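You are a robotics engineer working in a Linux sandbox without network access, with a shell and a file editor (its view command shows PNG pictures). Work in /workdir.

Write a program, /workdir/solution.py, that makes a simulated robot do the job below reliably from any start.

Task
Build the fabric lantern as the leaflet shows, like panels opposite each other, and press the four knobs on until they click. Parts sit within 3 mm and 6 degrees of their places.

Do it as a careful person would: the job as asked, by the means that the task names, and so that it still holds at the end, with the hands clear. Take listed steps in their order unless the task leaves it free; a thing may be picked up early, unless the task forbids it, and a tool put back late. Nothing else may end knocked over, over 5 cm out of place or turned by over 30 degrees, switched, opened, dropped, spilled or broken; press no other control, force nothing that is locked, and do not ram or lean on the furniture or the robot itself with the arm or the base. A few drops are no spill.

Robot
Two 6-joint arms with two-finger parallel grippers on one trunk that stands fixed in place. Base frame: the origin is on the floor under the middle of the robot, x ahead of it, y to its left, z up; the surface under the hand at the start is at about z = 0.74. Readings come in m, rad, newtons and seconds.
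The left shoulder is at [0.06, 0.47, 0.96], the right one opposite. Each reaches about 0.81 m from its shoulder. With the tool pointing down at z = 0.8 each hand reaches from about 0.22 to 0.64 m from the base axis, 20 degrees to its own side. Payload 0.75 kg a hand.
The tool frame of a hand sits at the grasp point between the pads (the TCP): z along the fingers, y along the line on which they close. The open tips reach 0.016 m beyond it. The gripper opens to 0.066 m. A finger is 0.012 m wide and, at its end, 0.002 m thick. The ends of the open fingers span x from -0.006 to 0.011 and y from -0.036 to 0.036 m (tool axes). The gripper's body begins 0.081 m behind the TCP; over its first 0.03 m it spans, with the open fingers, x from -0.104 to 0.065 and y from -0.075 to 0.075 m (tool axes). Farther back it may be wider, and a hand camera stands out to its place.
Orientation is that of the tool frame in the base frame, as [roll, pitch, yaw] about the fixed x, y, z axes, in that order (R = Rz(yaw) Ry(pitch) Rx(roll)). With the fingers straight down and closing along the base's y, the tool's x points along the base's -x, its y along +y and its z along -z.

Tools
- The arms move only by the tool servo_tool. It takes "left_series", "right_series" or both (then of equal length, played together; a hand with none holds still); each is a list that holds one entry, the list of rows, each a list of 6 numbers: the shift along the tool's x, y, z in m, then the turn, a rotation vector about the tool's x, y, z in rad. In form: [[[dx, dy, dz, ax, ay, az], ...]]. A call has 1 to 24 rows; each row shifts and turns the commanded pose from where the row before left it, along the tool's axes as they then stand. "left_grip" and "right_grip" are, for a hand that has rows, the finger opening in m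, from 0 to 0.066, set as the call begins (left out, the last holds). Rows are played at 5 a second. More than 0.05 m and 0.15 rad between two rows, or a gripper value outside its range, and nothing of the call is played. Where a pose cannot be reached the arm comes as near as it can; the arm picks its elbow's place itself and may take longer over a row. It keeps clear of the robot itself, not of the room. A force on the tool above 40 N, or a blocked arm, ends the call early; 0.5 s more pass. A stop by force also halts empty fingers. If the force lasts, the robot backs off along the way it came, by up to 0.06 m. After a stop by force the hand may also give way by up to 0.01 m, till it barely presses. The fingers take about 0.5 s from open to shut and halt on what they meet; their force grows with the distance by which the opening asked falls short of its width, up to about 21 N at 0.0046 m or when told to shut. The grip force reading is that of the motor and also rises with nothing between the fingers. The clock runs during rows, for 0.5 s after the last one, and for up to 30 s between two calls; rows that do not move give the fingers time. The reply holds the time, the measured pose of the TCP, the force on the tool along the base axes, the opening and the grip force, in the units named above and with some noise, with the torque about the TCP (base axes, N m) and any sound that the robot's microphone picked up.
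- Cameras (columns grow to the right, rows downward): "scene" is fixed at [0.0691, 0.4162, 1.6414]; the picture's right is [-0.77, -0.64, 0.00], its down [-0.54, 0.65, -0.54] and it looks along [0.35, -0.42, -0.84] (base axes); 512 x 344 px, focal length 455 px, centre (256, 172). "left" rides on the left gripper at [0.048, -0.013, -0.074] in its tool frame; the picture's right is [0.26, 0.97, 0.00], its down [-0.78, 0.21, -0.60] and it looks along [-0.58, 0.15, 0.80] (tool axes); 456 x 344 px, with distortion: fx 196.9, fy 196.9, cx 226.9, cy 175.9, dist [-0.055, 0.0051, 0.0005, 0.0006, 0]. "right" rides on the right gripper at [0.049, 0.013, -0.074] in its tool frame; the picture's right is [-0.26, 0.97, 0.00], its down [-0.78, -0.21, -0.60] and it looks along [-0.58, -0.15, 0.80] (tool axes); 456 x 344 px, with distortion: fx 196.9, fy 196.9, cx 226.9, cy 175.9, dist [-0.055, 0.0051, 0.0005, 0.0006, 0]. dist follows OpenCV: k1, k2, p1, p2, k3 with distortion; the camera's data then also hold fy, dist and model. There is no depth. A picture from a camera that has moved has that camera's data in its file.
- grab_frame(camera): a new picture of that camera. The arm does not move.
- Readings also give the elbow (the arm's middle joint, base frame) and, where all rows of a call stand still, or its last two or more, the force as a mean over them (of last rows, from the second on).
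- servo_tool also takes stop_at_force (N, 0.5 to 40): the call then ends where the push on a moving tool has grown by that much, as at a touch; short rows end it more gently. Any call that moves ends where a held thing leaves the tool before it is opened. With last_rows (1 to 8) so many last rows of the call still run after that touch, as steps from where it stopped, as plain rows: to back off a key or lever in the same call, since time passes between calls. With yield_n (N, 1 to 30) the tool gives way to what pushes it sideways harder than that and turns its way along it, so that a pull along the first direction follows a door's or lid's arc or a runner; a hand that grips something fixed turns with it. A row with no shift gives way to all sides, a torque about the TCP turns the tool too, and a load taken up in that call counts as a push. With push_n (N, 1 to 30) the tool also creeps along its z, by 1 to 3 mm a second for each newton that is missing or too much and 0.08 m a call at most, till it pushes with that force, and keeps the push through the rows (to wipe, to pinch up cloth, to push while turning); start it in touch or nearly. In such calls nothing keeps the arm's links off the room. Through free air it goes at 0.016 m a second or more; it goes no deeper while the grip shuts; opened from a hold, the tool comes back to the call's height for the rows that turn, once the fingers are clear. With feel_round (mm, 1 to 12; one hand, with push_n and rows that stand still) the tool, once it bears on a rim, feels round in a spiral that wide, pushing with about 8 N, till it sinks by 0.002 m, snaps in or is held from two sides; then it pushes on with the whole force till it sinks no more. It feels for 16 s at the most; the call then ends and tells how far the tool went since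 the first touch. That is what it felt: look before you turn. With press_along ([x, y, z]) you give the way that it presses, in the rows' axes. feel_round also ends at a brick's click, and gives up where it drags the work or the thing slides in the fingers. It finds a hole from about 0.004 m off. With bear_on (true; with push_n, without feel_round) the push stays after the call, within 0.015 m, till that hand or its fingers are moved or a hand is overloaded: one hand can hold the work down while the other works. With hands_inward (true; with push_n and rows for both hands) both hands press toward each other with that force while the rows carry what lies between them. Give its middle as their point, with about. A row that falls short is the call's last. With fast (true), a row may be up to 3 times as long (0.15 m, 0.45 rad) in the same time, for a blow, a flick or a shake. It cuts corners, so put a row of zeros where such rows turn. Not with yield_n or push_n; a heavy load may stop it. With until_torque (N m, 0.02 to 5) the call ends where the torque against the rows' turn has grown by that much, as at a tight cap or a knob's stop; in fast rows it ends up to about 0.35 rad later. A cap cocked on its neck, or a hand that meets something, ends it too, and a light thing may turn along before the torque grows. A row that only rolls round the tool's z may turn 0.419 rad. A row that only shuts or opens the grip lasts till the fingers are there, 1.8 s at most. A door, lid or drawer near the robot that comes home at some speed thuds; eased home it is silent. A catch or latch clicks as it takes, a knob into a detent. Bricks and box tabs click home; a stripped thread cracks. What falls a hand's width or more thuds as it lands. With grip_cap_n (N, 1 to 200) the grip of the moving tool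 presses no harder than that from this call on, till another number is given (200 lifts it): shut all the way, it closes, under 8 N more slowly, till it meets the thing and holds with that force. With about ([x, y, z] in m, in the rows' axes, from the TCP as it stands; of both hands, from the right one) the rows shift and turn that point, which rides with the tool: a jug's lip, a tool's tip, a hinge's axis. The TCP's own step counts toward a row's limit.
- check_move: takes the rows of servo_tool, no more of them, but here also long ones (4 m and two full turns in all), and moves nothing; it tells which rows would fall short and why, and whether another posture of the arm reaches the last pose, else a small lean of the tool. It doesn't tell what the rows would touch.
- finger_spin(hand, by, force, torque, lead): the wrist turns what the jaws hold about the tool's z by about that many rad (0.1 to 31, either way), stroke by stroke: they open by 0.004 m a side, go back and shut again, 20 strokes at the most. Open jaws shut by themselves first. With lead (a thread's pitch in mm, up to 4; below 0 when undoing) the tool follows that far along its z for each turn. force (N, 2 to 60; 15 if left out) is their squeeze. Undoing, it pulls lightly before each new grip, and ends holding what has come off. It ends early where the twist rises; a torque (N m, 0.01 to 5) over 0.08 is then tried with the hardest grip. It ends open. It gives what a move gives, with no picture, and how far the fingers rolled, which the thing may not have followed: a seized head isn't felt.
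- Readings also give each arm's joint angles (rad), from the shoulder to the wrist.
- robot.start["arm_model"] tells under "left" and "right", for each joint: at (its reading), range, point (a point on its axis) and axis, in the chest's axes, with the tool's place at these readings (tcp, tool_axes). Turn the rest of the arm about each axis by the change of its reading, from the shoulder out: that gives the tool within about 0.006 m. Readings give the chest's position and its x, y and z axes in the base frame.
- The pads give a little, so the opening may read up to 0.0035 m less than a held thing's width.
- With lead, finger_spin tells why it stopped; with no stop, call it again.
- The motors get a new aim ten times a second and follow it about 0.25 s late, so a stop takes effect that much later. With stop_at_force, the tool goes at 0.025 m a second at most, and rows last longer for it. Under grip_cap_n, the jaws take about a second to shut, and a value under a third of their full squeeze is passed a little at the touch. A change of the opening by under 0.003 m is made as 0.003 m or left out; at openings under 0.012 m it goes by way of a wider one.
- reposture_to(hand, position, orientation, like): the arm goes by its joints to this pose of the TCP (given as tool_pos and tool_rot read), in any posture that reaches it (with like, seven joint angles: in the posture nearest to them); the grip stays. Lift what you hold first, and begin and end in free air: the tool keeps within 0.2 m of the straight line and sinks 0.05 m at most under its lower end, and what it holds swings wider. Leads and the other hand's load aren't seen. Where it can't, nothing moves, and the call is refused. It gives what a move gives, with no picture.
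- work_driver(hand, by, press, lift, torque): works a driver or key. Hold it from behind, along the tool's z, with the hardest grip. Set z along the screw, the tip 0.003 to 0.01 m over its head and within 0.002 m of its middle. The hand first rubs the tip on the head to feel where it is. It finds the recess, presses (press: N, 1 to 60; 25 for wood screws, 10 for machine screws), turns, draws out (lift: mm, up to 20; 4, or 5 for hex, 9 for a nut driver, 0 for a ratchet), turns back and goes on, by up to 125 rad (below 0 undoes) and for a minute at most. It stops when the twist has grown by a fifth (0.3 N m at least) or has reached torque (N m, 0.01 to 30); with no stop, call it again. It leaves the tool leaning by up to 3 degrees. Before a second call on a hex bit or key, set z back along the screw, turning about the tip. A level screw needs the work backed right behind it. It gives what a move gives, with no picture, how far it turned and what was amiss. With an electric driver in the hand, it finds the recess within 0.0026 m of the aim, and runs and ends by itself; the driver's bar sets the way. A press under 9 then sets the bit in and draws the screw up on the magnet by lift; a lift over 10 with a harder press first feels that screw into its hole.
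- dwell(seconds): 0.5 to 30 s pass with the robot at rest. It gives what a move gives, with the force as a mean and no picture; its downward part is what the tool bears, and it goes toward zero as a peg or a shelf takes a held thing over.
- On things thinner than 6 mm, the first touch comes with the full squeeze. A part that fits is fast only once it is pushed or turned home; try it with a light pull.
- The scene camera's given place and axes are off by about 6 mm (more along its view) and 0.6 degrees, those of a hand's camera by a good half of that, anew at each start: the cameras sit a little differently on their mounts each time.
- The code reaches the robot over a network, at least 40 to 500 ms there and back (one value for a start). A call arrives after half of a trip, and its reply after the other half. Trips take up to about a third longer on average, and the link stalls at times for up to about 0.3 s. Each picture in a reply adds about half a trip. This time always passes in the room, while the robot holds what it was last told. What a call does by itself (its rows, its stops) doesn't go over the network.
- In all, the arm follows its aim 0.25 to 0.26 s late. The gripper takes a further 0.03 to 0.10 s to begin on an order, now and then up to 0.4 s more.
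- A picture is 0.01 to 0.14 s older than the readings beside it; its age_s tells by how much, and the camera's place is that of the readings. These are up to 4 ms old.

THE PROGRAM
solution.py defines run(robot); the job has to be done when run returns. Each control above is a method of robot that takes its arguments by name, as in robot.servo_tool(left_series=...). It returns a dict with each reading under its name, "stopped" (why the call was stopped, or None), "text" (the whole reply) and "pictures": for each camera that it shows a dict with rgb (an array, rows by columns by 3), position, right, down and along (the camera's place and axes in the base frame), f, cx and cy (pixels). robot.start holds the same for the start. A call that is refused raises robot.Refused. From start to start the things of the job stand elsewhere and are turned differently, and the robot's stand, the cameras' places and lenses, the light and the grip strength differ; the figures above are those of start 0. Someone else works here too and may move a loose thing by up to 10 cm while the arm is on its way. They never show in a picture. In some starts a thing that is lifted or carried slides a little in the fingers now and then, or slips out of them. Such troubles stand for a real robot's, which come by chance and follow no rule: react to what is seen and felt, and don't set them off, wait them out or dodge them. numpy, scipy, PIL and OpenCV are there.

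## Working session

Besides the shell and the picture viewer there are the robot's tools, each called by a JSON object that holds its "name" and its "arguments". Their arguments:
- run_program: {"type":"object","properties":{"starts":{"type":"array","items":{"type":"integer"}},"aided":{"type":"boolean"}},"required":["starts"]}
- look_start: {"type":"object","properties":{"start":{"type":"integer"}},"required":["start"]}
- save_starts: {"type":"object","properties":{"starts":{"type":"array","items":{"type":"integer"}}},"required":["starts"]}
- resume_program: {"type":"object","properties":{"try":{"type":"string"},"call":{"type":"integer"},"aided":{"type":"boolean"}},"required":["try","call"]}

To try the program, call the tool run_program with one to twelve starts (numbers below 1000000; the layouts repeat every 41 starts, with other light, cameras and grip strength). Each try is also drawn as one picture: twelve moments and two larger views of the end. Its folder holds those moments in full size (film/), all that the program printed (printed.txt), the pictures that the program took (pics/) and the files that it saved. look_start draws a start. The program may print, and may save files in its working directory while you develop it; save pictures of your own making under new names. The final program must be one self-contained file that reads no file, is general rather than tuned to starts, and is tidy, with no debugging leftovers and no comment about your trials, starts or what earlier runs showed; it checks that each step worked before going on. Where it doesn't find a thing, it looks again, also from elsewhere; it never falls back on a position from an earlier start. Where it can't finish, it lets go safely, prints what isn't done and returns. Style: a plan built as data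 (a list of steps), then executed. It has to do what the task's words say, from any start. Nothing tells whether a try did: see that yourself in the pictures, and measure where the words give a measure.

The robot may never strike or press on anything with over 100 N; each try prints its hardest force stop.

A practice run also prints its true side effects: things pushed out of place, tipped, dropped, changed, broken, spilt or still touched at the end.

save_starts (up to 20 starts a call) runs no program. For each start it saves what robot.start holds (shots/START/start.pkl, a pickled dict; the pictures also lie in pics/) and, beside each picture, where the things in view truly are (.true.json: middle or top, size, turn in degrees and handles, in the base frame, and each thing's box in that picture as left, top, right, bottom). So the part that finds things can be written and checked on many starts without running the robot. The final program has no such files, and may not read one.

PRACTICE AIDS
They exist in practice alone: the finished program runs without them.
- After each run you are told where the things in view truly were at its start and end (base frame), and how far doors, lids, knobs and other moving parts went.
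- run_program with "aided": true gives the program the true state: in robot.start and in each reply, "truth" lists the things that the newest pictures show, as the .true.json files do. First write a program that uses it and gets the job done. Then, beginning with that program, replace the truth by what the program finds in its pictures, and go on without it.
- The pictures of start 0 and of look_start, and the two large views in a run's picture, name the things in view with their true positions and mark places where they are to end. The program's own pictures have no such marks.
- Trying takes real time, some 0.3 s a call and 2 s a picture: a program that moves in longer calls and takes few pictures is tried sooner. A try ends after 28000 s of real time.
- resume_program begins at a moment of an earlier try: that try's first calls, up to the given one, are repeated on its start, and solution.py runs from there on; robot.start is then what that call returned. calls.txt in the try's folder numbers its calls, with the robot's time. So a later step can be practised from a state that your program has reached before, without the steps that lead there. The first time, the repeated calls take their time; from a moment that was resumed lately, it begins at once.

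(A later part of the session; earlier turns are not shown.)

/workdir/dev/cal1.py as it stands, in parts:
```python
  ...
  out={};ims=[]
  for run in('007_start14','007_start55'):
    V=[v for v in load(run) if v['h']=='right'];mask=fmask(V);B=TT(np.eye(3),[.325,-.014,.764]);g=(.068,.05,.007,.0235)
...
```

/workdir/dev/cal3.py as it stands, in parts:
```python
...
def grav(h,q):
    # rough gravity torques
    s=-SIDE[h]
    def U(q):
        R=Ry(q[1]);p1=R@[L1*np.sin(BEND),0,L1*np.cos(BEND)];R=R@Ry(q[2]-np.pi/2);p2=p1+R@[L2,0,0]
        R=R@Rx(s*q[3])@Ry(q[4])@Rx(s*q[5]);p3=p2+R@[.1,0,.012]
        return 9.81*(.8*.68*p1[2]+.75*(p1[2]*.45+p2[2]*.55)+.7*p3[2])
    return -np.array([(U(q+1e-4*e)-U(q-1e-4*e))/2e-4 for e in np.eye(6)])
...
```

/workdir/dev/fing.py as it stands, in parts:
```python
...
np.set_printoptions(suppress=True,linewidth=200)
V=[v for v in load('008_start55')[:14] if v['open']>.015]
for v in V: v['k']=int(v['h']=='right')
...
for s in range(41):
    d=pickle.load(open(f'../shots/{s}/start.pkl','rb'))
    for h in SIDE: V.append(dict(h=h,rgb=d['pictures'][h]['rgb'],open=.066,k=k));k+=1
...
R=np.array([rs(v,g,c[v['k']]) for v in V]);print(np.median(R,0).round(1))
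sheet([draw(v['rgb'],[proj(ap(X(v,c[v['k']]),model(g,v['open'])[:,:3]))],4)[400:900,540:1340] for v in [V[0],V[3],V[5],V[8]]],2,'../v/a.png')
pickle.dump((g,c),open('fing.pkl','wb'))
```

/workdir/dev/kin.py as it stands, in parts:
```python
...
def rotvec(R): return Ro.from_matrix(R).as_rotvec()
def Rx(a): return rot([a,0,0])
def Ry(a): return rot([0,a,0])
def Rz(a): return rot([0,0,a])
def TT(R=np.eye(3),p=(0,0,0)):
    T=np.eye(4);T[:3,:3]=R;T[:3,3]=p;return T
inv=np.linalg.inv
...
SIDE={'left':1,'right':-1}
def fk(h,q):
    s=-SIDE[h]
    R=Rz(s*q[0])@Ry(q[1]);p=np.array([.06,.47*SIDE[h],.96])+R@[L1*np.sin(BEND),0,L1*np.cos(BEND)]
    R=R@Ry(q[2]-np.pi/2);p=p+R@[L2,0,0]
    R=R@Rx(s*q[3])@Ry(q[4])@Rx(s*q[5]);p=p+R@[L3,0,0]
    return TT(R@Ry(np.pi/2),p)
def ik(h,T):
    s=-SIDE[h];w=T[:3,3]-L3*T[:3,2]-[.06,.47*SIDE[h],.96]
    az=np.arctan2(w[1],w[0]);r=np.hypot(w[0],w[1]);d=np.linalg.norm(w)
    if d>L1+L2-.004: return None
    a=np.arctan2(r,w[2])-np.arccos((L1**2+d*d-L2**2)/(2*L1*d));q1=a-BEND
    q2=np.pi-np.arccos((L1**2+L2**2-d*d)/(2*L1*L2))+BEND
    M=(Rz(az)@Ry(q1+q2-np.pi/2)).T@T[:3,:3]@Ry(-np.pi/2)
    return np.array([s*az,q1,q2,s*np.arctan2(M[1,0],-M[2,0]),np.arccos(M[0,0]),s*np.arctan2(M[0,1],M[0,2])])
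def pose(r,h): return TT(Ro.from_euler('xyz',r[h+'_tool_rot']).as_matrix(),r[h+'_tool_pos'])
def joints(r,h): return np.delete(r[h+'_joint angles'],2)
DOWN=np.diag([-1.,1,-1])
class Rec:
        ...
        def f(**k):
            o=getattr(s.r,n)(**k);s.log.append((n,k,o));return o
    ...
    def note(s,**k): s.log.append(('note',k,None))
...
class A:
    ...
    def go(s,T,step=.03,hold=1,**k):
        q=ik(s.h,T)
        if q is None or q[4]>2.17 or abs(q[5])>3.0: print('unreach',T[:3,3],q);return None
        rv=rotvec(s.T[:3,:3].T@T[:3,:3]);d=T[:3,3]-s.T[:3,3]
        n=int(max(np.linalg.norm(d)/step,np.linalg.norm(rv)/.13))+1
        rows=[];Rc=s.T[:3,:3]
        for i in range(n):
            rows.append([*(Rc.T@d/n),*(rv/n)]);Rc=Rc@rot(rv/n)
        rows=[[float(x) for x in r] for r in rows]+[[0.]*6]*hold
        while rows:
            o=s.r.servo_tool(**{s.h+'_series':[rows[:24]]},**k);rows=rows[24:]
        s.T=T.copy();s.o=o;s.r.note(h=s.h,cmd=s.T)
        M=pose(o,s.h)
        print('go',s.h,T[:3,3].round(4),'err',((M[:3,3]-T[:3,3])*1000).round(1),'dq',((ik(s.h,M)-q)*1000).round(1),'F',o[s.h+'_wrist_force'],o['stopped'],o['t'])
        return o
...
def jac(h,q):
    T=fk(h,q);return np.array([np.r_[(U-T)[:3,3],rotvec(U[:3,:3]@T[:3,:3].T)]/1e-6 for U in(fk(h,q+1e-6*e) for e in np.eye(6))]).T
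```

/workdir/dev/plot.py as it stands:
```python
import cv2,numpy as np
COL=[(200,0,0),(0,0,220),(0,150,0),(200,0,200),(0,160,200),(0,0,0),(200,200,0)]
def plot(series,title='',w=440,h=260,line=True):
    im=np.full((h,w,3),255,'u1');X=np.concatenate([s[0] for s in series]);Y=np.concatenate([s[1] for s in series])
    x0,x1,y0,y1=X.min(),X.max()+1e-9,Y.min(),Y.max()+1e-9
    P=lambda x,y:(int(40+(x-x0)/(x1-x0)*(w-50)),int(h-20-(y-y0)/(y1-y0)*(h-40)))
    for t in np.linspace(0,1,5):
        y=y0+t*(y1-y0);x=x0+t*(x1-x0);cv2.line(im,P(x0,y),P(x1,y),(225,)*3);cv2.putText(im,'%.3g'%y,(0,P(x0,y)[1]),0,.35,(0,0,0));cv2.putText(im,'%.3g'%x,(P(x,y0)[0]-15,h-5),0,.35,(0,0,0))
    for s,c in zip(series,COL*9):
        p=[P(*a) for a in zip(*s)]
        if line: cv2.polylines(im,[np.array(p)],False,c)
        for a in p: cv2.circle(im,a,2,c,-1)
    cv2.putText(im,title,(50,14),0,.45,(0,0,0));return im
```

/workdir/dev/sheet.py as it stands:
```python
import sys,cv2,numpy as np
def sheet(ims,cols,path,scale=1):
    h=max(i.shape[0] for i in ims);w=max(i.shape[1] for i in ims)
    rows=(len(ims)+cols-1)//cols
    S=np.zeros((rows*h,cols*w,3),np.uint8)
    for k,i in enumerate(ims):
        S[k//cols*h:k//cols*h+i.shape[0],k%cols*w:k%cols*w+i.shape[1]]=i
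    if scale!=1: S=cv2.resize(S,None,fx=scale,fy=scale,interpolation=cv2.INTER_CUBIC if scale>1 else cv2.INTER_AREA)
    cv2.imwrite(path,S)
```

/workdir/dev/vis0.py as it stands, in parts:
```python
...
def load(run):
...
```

View /workdir/v/a.png

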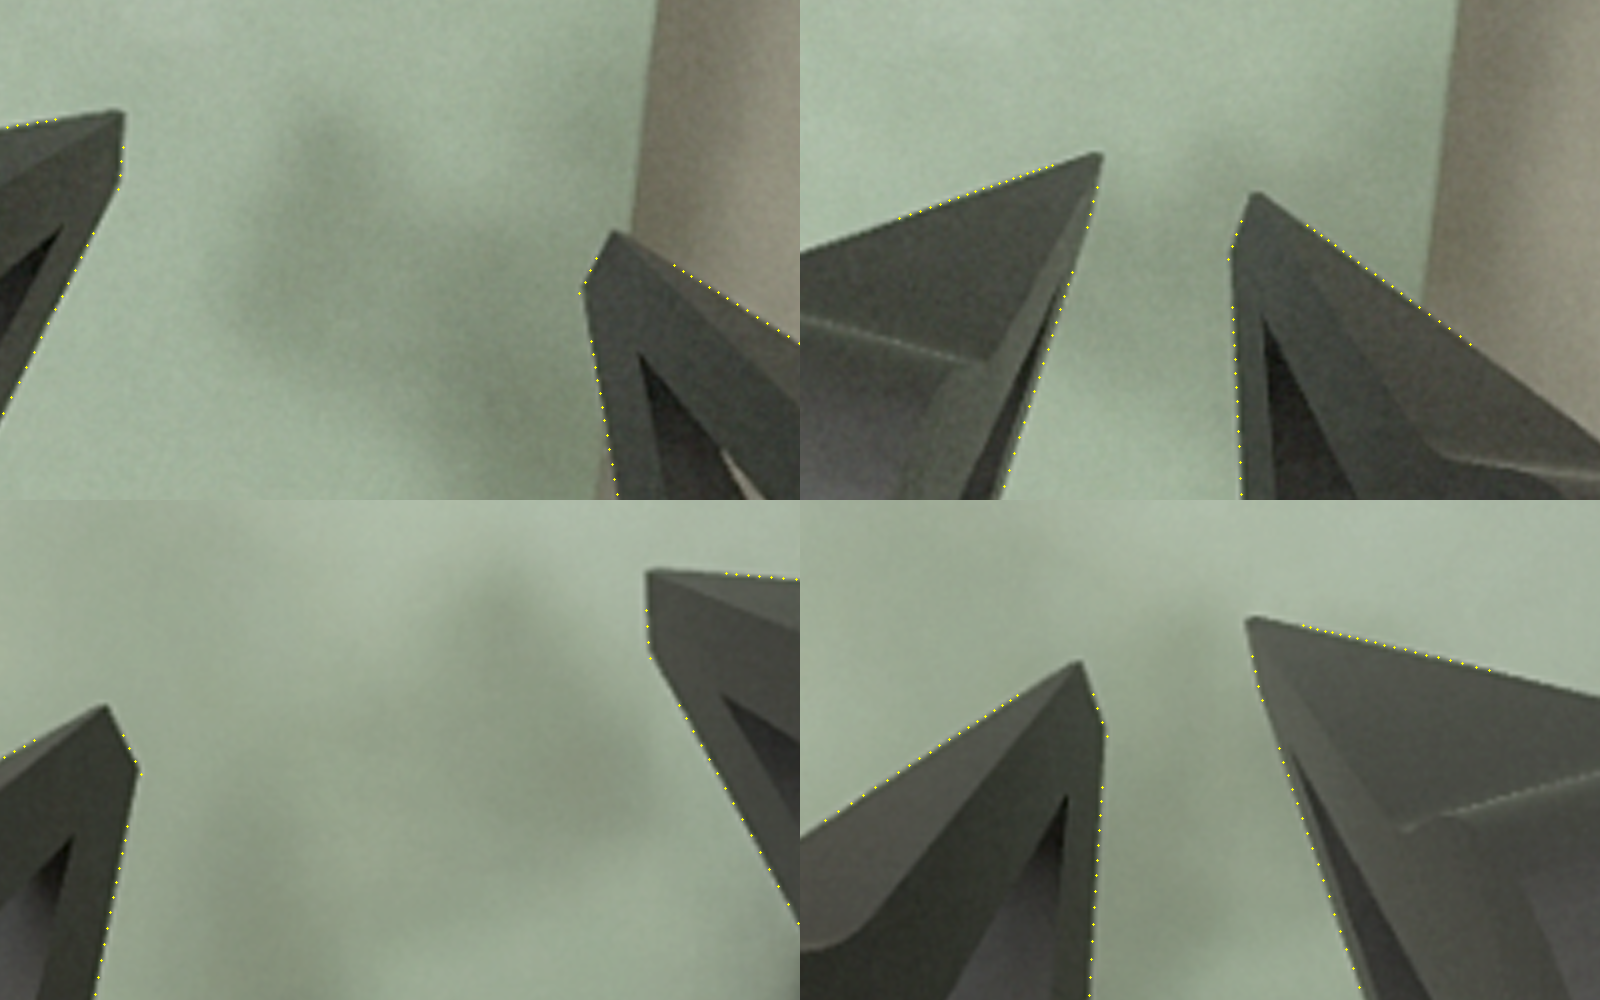

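```bash
cd /workdir/dev
python3 - <<'E'
from cal3 import *
from plot import plot
rows=[]
for run in('007_start14','007_start55','008_start55','009_start55'):
    log=pickle.load(open(f'../runs/{run}/rec.pkl','rb'));st=log[0][2]
    prev={h:joints(st,h) for h in SIDE};bad=set();Dl={}
    for h in SIDE:
        q=joints(st,h);ex=q[1]+q[2]+q[4]-np.pi;q0=q-ex*np.array([0,.5,.4,0,.1,0]);Dl[h]=fk(h,q0)@inv(pose(st,h))
    for n,k,o in log:
        if n=='servo_tool': last=o
        if n=='note' and 'cmd' in k:
            h=k['h'];q=joints(last,h);qc=ik(h,Dl[h]@k['cmd'])
            if qc is None or last['stopped'] or np.abs(q-qc).max()>.1: bad.add(h)
            if h in bad: continue
            rows.append(dict(run=run,h=h,q=q,lag=qc-q,d=q-prev[h],F=last.get(h+'_mean force',last[h+'_wrist_force']),M=last[h+'_torque'],g=grav(h,q)));prev[h]=q
keys=sorted({(r['run'],r['h']) for r in rows})
for name,f in[('full',lambda J:inv(J.T)[:3]),('lsq',lambda J:np.linalg.pinv(J[:3].T)),('first3',lambda J:np.c_[inv(J[:3,:3].T),np.zeros((3,3))])]:
    A_=[];b=[]
    for r in rows:
        G=-f(jac(r['h'],r['q']));o=np.zeros((3,6*len(keys)));i=keys.index((r['run'],r['h']));o[:,6*i:6*i+6]=G
        A_.append(np.c_[G*r['lag'],G*r['g'],o]);b.append(r['F'])
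    A_=np.vstack(A_);b=np.concatenate(b);x=np.linalg.solve(A_.T@A_+np.diag([1e-6]*6+[1]*6+[1]*6*len(keys)),A_.T@b);print(name,x[:12].round(2),(A_@x-b).reshape(-1,3).std(0))
ims=[]
for j in range(6):
    S=[]
    for h in SIDE:
      for s in(1,-1):
        W=[r for r in rows if r['d'][j]*s>.02 and r['h']==h];S.append((np.array([r['g'][j if j not in(0,5) else 1] for r in W]),np.array([r['lag'][j]*1e3 for r in W])))
    ims.append(plot(S,f'j{j} lag vs load; L+ blue L- red R+ green R- pink',line=False))
sheet(ims,3,'../v/a.png')
for s in range(0,41,4):
    st=pickle.load(open(f'../shots/{s}/start.pkl','rb'));print(s,[((joints(st,h)[[1,2,4]].sum()-np.pi).round(3),(joints(st,h)[0]-joints(st,h)[5]).round(3),grav(h,joints(st,h))[1].round(1)) for h in SIDE])
E
```

```text
full [ 27.   140.55  52.35 -48.98  -4.96  24.01   0.     0.31  -0.52  -1.94  -2.21   0.28] [2.26198464 3.19059616 1.76542501]
lsq [ 43.48 123.94 395.48  48.42 250.32  -0.     0.     0.21   1.23   0.16   2.28  -0.  ] [2.63636964 3.88646833 2.13957534]
first3 [ 35.1  121.67 137.98   0.     0.     0.     0.     0.15   0.6    0.     0.     0.  ] [2.5748619  3.75398082 3.3973838 ]
0 [(np.float64(0.023), np.float64(0.007), np.float64(6.5)), (np.float64(0.021), np.float64(0.006), np.float64(5.4))]
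4 [(np.float64(0.022), np.float64(0.006), np.float64(6.0)), (np.float64(0.022), np.float64(0.005), np.float64(6.3))]
8 [(np.float64(0.022), np.float64(0.006), np.float64(6.2)), (np.float64(0.02), np.float64(0.006), np.float64(5.3))]
12 [(np.float64(0.022), np.float64(0.005), np.float64(5.6)), (np.float64(0.022), np.float64(0.004), np.float64(5.7))]
16 [(np.float64(0.024), np.float64(0.003), np.float64(6.6)), (np.float64(0.019), np.float64(0.004), np.float64(5.5))]
20 [(np.float64(0.021), np.float64(0.0), np.float64(5.3)), (np.float64(0.024), np.float64(0.007), np.float64(7.2))]
24 [(np.float64(0.023), np.float64(0.006), np.float64(6.0)), (np.float64(0.018), np.float64(0.0), np.float64(4.7))]
28 [(np.float64(0.022), np.float64(0.004), np.float64(6.0)), (np.float64(0.022), np.float64(0.005), np.float64(6.5))]
32 [(np.float64(0.021), np.float64(0.003), np.float64(5.1)), (np.float64(0.019), np.float64(0.005), np.float64(6.0))]
36 [(np.float64(0.023), np.float64(0.004), np.float64(5.3)), (np.float64(0.022), np.float64(0.007), np.float64(6.4))]
40 [(np.float64(0.024), np.float64(0.007), np.float64(7.1)), (np.float64(0.022), np.float64(0.005), np.float64(5.0))]
```

View /workdir/v/a.png

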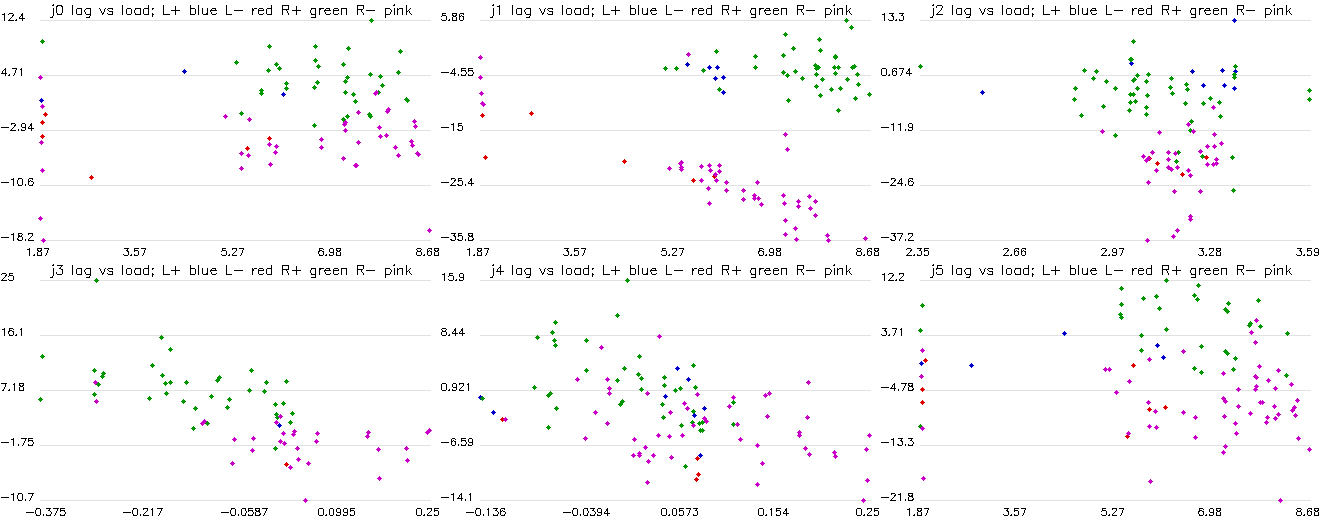

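```bash
cd /workdir; cat > dev/e4.py <<'E'
def main(r):
    R=A(r,'right');L=A(r,'left')
    L.go(TT(DOWN,[.28,.42,1.08]))
    T=TT(Rz(1.0)@DOWN,[.30,-.07,.92])
    o=r.reposture_to(hand='right',position=[float(x) for x in T[:3,3]],orientation=[float(x) for x in Ro.from_matrix(T[:3,:3]).as_euler('xyz')]);print(o['text']);R.T=T.copy()
    R.go(T);R.go(T)
    for tag,d,n in[('x',TT(np.eye(3),[.00025,0,0]),24),('rx',TT(Rx(.001)),30),('ry',TT(Ry(.001)),30)]:
        r.note(tag='lead');T=T@np.linalg.matrix_power(d,100);R.go(T)
        r.note(tag=tag)
        for i in range(n): T=T@d;R.go(T,hold=0)
    r.note(tag='hold')
    for i in range(15): R.go(T,hold=0)
E
cat dev/kin.py dev/e4.py > solution.py
```

```text
(no output)
```

{"name": "run_program", "arguments": {"starts": [2], "aided": true}}

```text
start 2: the program ran to its end; ended at 111 s after 106 calls; force stops 0; side effects: none; picture: runs/010_start2/film.png
truly, at the start (base frame, m): lantern base middle [0.439, -0.079, 0.752], turned -96.0 degrees; brass candle cup middle [0.335, -0.245, 0.75], turned -40.0 degrees; battery candle middle [0.463, 0.061, 0.769], turned -67.0 degrees; grooved post middle [0.492, 0.34, 0.835], turned 175.0 degrees; red lantern panel middle [0.505, -0.264, 0.815], turned -23.0 degrees; grooved post middle [0.487, 0.288, 0.835], turned 85.0 degrees; cream lantern panel middle [0.489, -0.302, 0.815], turned -23.0 degrees; grooved post middle [0.483, 0.236, 0.835], turned 85.0 degrees; red lantern panel middle [0.471, -0.347, 0.815], turned -23.0 degrees; grooved post middle [0.479, 0.185, 0.835], turned 175.0 degrees; cream lantern panel middle [0.45, -0.397, 0.815], turned -23.0 degrees; lantern top frame middle [0.343, 0.265, 0.768], turned 98.0 degrees;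 red knob middle [0.268, -0.088, 0.749], turned 69.0 degrees; red knob middle [0.33, 0.008, 0.749], turned 72.0 degrees; red knob middle [0.304, 0.06, 0.749], turned 112.0 degrees; red knob middle [0.417, 0.127, 0.749], turned -89.0 degrees
truly, at the end (base frame, m): lantern base middle [0.439, -0.079, 0.752], turned -96.0 degrees; brass candle cup middle [0.335, -0.245, 0.75], turned -40.0 degrees; battery candle middle [0.463, 0.061, 0.769], turned -67.0 degrees; grooved post middle [0.492, 0.34, 0.835], turned 175.0 degrees; red lantern panel middle [0.505, -0.264, 0.815], turned -23.0 degrees; grooved post middle [0.487, 0.288, 0.835], turned 85.0 degrees; cream lantern panel middle [0.489, -0.302, 0.815], turned -23.0 degrees; grooved post middle [0.483, 0.236, 0.835], turned 85.0 degrees; red lantern panel middle [0.471, -0.347, 0.815], turned -23.0 degrees; grooved post middle [0.479, 0.185, 0.835], turned 175.0 degrees; cream lantern panel middle [0.45, -0.397, 0.815], turned -23.0 degrees; lantern top frame middle [0.343, 0.265, 0.768], turned 98.0 degrees; red knob middle [0.268, -0.088, 0.749], turned 69.0 degrees; red knob middle [0.33, 0.008, 0.749], turned 72.0 degrees; red knob middle [0.304, 0.06, 0.749], turned 112.0 degrees; red knob middle [0.417, 0.127, 0.749], turned -89.0 degrees
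```

```bash
cd /workdir/dev; grep '^go' ../runs/010_start2/log.txt | head -4; python3 - <<'E'
from vis0 import *
from plot import plot
DD={};tag=None
for n,k,o in pickle.load(open('../runs/010_start2/rec.pkl','rb')):
    if n=='servo_tool': last=o
    if n=='note':
        tag=k.get('tag',tag)
        if 'cmd' in k and tag and tag!='lead':
            E=inv(k['cmd'])@pose(last,'right');E2=inv(k['cmd'])@fk('right',joints(last,'right'))
            DD.setdefault(tag,[]).append(np.r_[E[:3,3],rotvec(E2[:3,:3]),joints(last,'right')-ik('right',k['cmd'])]*1e3)
ims=[]
for t,D in DD.items():
    D=np.array(D);x=np.arange(len(D))
    for a,b,n in((0,3,'pos'),(3,6,'rot'),(6,12,'q')): ims.append(plot([(x,D[:,j]-(D[:,j].mean() if a<6 else 0)+(j-a)*(0 if a==6 else 1+a*2)) for j in range(a,b)],t+' '+n,h=220))
sheet(ims,3,'../v/a.png')
E
```

```text
go left [0.28 0.42 1.08] err [ 0.7 -0.8 -1.7] dq [-9.   3.8  2.8 13.4 -4.5 -8.6] F [5.5, -2.7, 3.8] None 3.1
go right [ 0.3  -0.07  0.92] err [ 0.1 -2.4 -5.6] dq [-2.8  8.4  5.9 -0.1 -0.3  3.6] F [-0.4, -0.5, 2.4] None 6.0
go right [ 0.3  -0.07  0.92] err [ 0.  -2.5 -5.8] dq [-2.7  9.5  4.8 -0.1  1.7  3.7] F [-1.7, -1.1, 2.0] None 7.2
go right [ 0.2865 -0.091   0.92  ] err [ -0.6  -3.  -13.9] dq [-2.1 29.5  3.3 -0.4  2.2  3.4] F [5.9, 8.8, -1.9] None 8.4
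```

View /workdir/v/a.png

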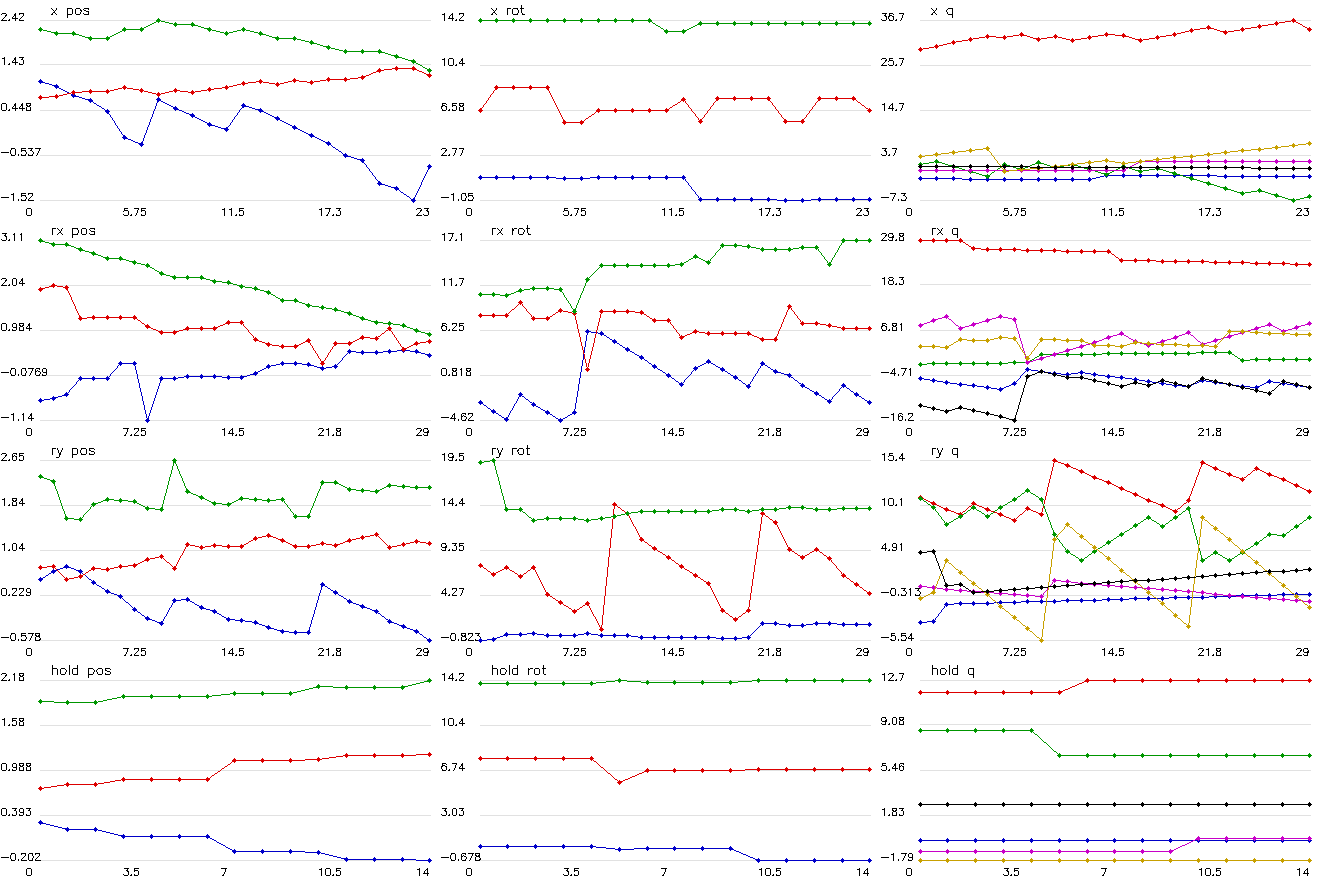

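```bash
cd /workdir; ls; ls dev runs; cat dev/kin.py
```

```text
dev
pics
runs
shots
solution.py
start0
v
dev:
cal1.pkl
cal1.py
cal2.py
cal3.py
e1.py
e2.py
e3.py
e4.py
fing.pkl
fing.py
kin.py
plot.py
sheet.py
truth.py
vis0.py

runs:
002_start1
005_start0
006_start0
007_start14
007_start55
008_start55
009_start55
010_start2
import numpy as np, time, pickle, sys
from scipy.spatial.transform import Rotation as Ro
def rot(v): return Ro.from_rotvec(v).as_matrix()
def rotvec(R): return Ro.from_matrix(R).as_rotvec()
def Rx(a): return rot([a,0,0])
def Ry(a): return rot([0,a,0])
def Rz(a): return rot([0,0,a])
def TT(R=np.eye(3),p=(0,0,0)):
    T=np.eye(4);T[:3,:3]=R;T[:3,3]=p;return T
inv=np.linalg.inv
L1,L2,L3,BEND=0.30586,0.3,0.1998,0.19598
SIDE={'left':1,'right':-1}
def fk(h,q):
    s=-SIDE[h]
    R=Rz(s*q[0])@Ry(q[1]);p=np.array([.06,.47*SIDE[h],.96])+R@[L1*np.sin(BEND),0,L1*np.cos(BEND)]
    R=R@Ry(q[2]-np.pi/2);p=p+R@[L2,0,0]
    R=R@Rx(s*q[3])@Ry(q[4])@Rx(s*q[5]);p=p+R@[L3,0,0]
    return TT(R@Ry(np.pi/2),p)
def ik(h,T):
    s=-SIDE[h];w=T[:3,3]-L3*T[:3,2]-[.06,.47*SIDE[h],.96]
    az=np.arctan2(w[1],w[0]);r=np.hypot(w[0],w[1]);d=np.linalg.norm(w)
    if d>L1+L2-.004: return None
    a=np.arctan2(r,w[2])-np.arccos((L1**2+d*d-L2**2)/(2*L1*d));q1=a-BEND
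    q2=np.pi-np.arccos((L1**2+L2**2-d*d)/(2*L1*L2))+BEND
    M=(Rz(az)@Ry(q1+q2-np.pi/2)).T@T[:3,:3]@Ry(-np.pi/2)
    return np.array([s*az,q1,q2,s*np.arctan2(M[1,0],-M[2,0]),np.arccos(M[0,0]),s*np.arctan2(M[0,1],M[0,2])])
def pose(r,h): return TT(Ro.from_euler('xyz',r[h+'_tool_rot']).as_matrix(),r[h+'_tool_pos'])
def joints(r,h): return np.delete(r[h+'_joint angles'],2)
DOWN=np.diag([-1.,1,-1])
class Rec:
    def __init__(s,robot): s.r=robot;s.log=[('start',{},robot.start)];s.start=robot.start;s.Refused=robot.Refused
    def __getattr__(s,n):
        def f(**k):
            o=getattr(s.r,n)(**k);s.log.append((n,k,o));return o
        return f
    def note(s,**k): s.log.append(('note',k,None))
    def save(s): pickle.dump(s.log,open('rec.pkl','wb'))
class A:
    def __init__(s,robot,h):
        s.r=robot;s.h=h;s.T=pose(robot.start,h);s.o=robot.start
        pic=robot.start['pictures'][h]
        s.cam=inv(s.T)@TT(rot(rotvec(np.array([pic['right'],pic['down'],pic['along']]).T)),pic['position'])
    def go(s,T,step=.03,hold=1,**k):
        q=ik(s.h,T)
        if q is None or q[4]>2.17 or abs(q[5])>3.0: print('unreach',T[:3,3],q);return None
        rv=rotvec(s.T[:3,:3].T@T[:3,:3]);d=T[:3,3]-s.T[:3,3]
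        n=int(max(np.linalg.norm(d)/step,np.linalg.norm(rv)/.13))+1
        rows=[];Rc=s.T[:3,:3]
        for i in range(n):
            rows.append([*(Rc.T@d/n),*(rv/n)]);Rc=Rc@rot(rv/n)
        rows=[[float(x) for x in r] for r in rows]+[[0.]*6]*hold
        while rows:
            o=s.r.servo_tool(**{s.h+'_series':[rows[:24]]},**k);rows=rows[24:]
        s.T=T.copy();s.o=o;s.r.note(h=s.h,cmd=s.T)
        M=pose(o,s.h)
        print('go',s.h,T[:3,3].round(4),'err',((M[:3,3]-T[:3,3])*1000).round(1),'dq',((ik(s.h,M)-q)*1000).round(1),'F',o[s.h+'_wrist_force'],o['stopped'],o['t'])
        return o
    def snap(s): return s.r.grab_frame(camera=s.h)
def run(robot):
    sys.stdout=open('log.txt','w');np.set_printoptions(suppress=True,linewidth=200)
    r=Rec(robot)
    try: main(r)
    finally: r.save();sys.stdout.flush()
def jac(h,q):
    T=fk(h,q);return np.array([np.r_[(U-T)[:3,3],rotvec(U[:3,:3]@T[:3,:3].T)]/1e-6 for U in(fk(h,q+1e-6*e) for e in np.eye(6))]).T
```

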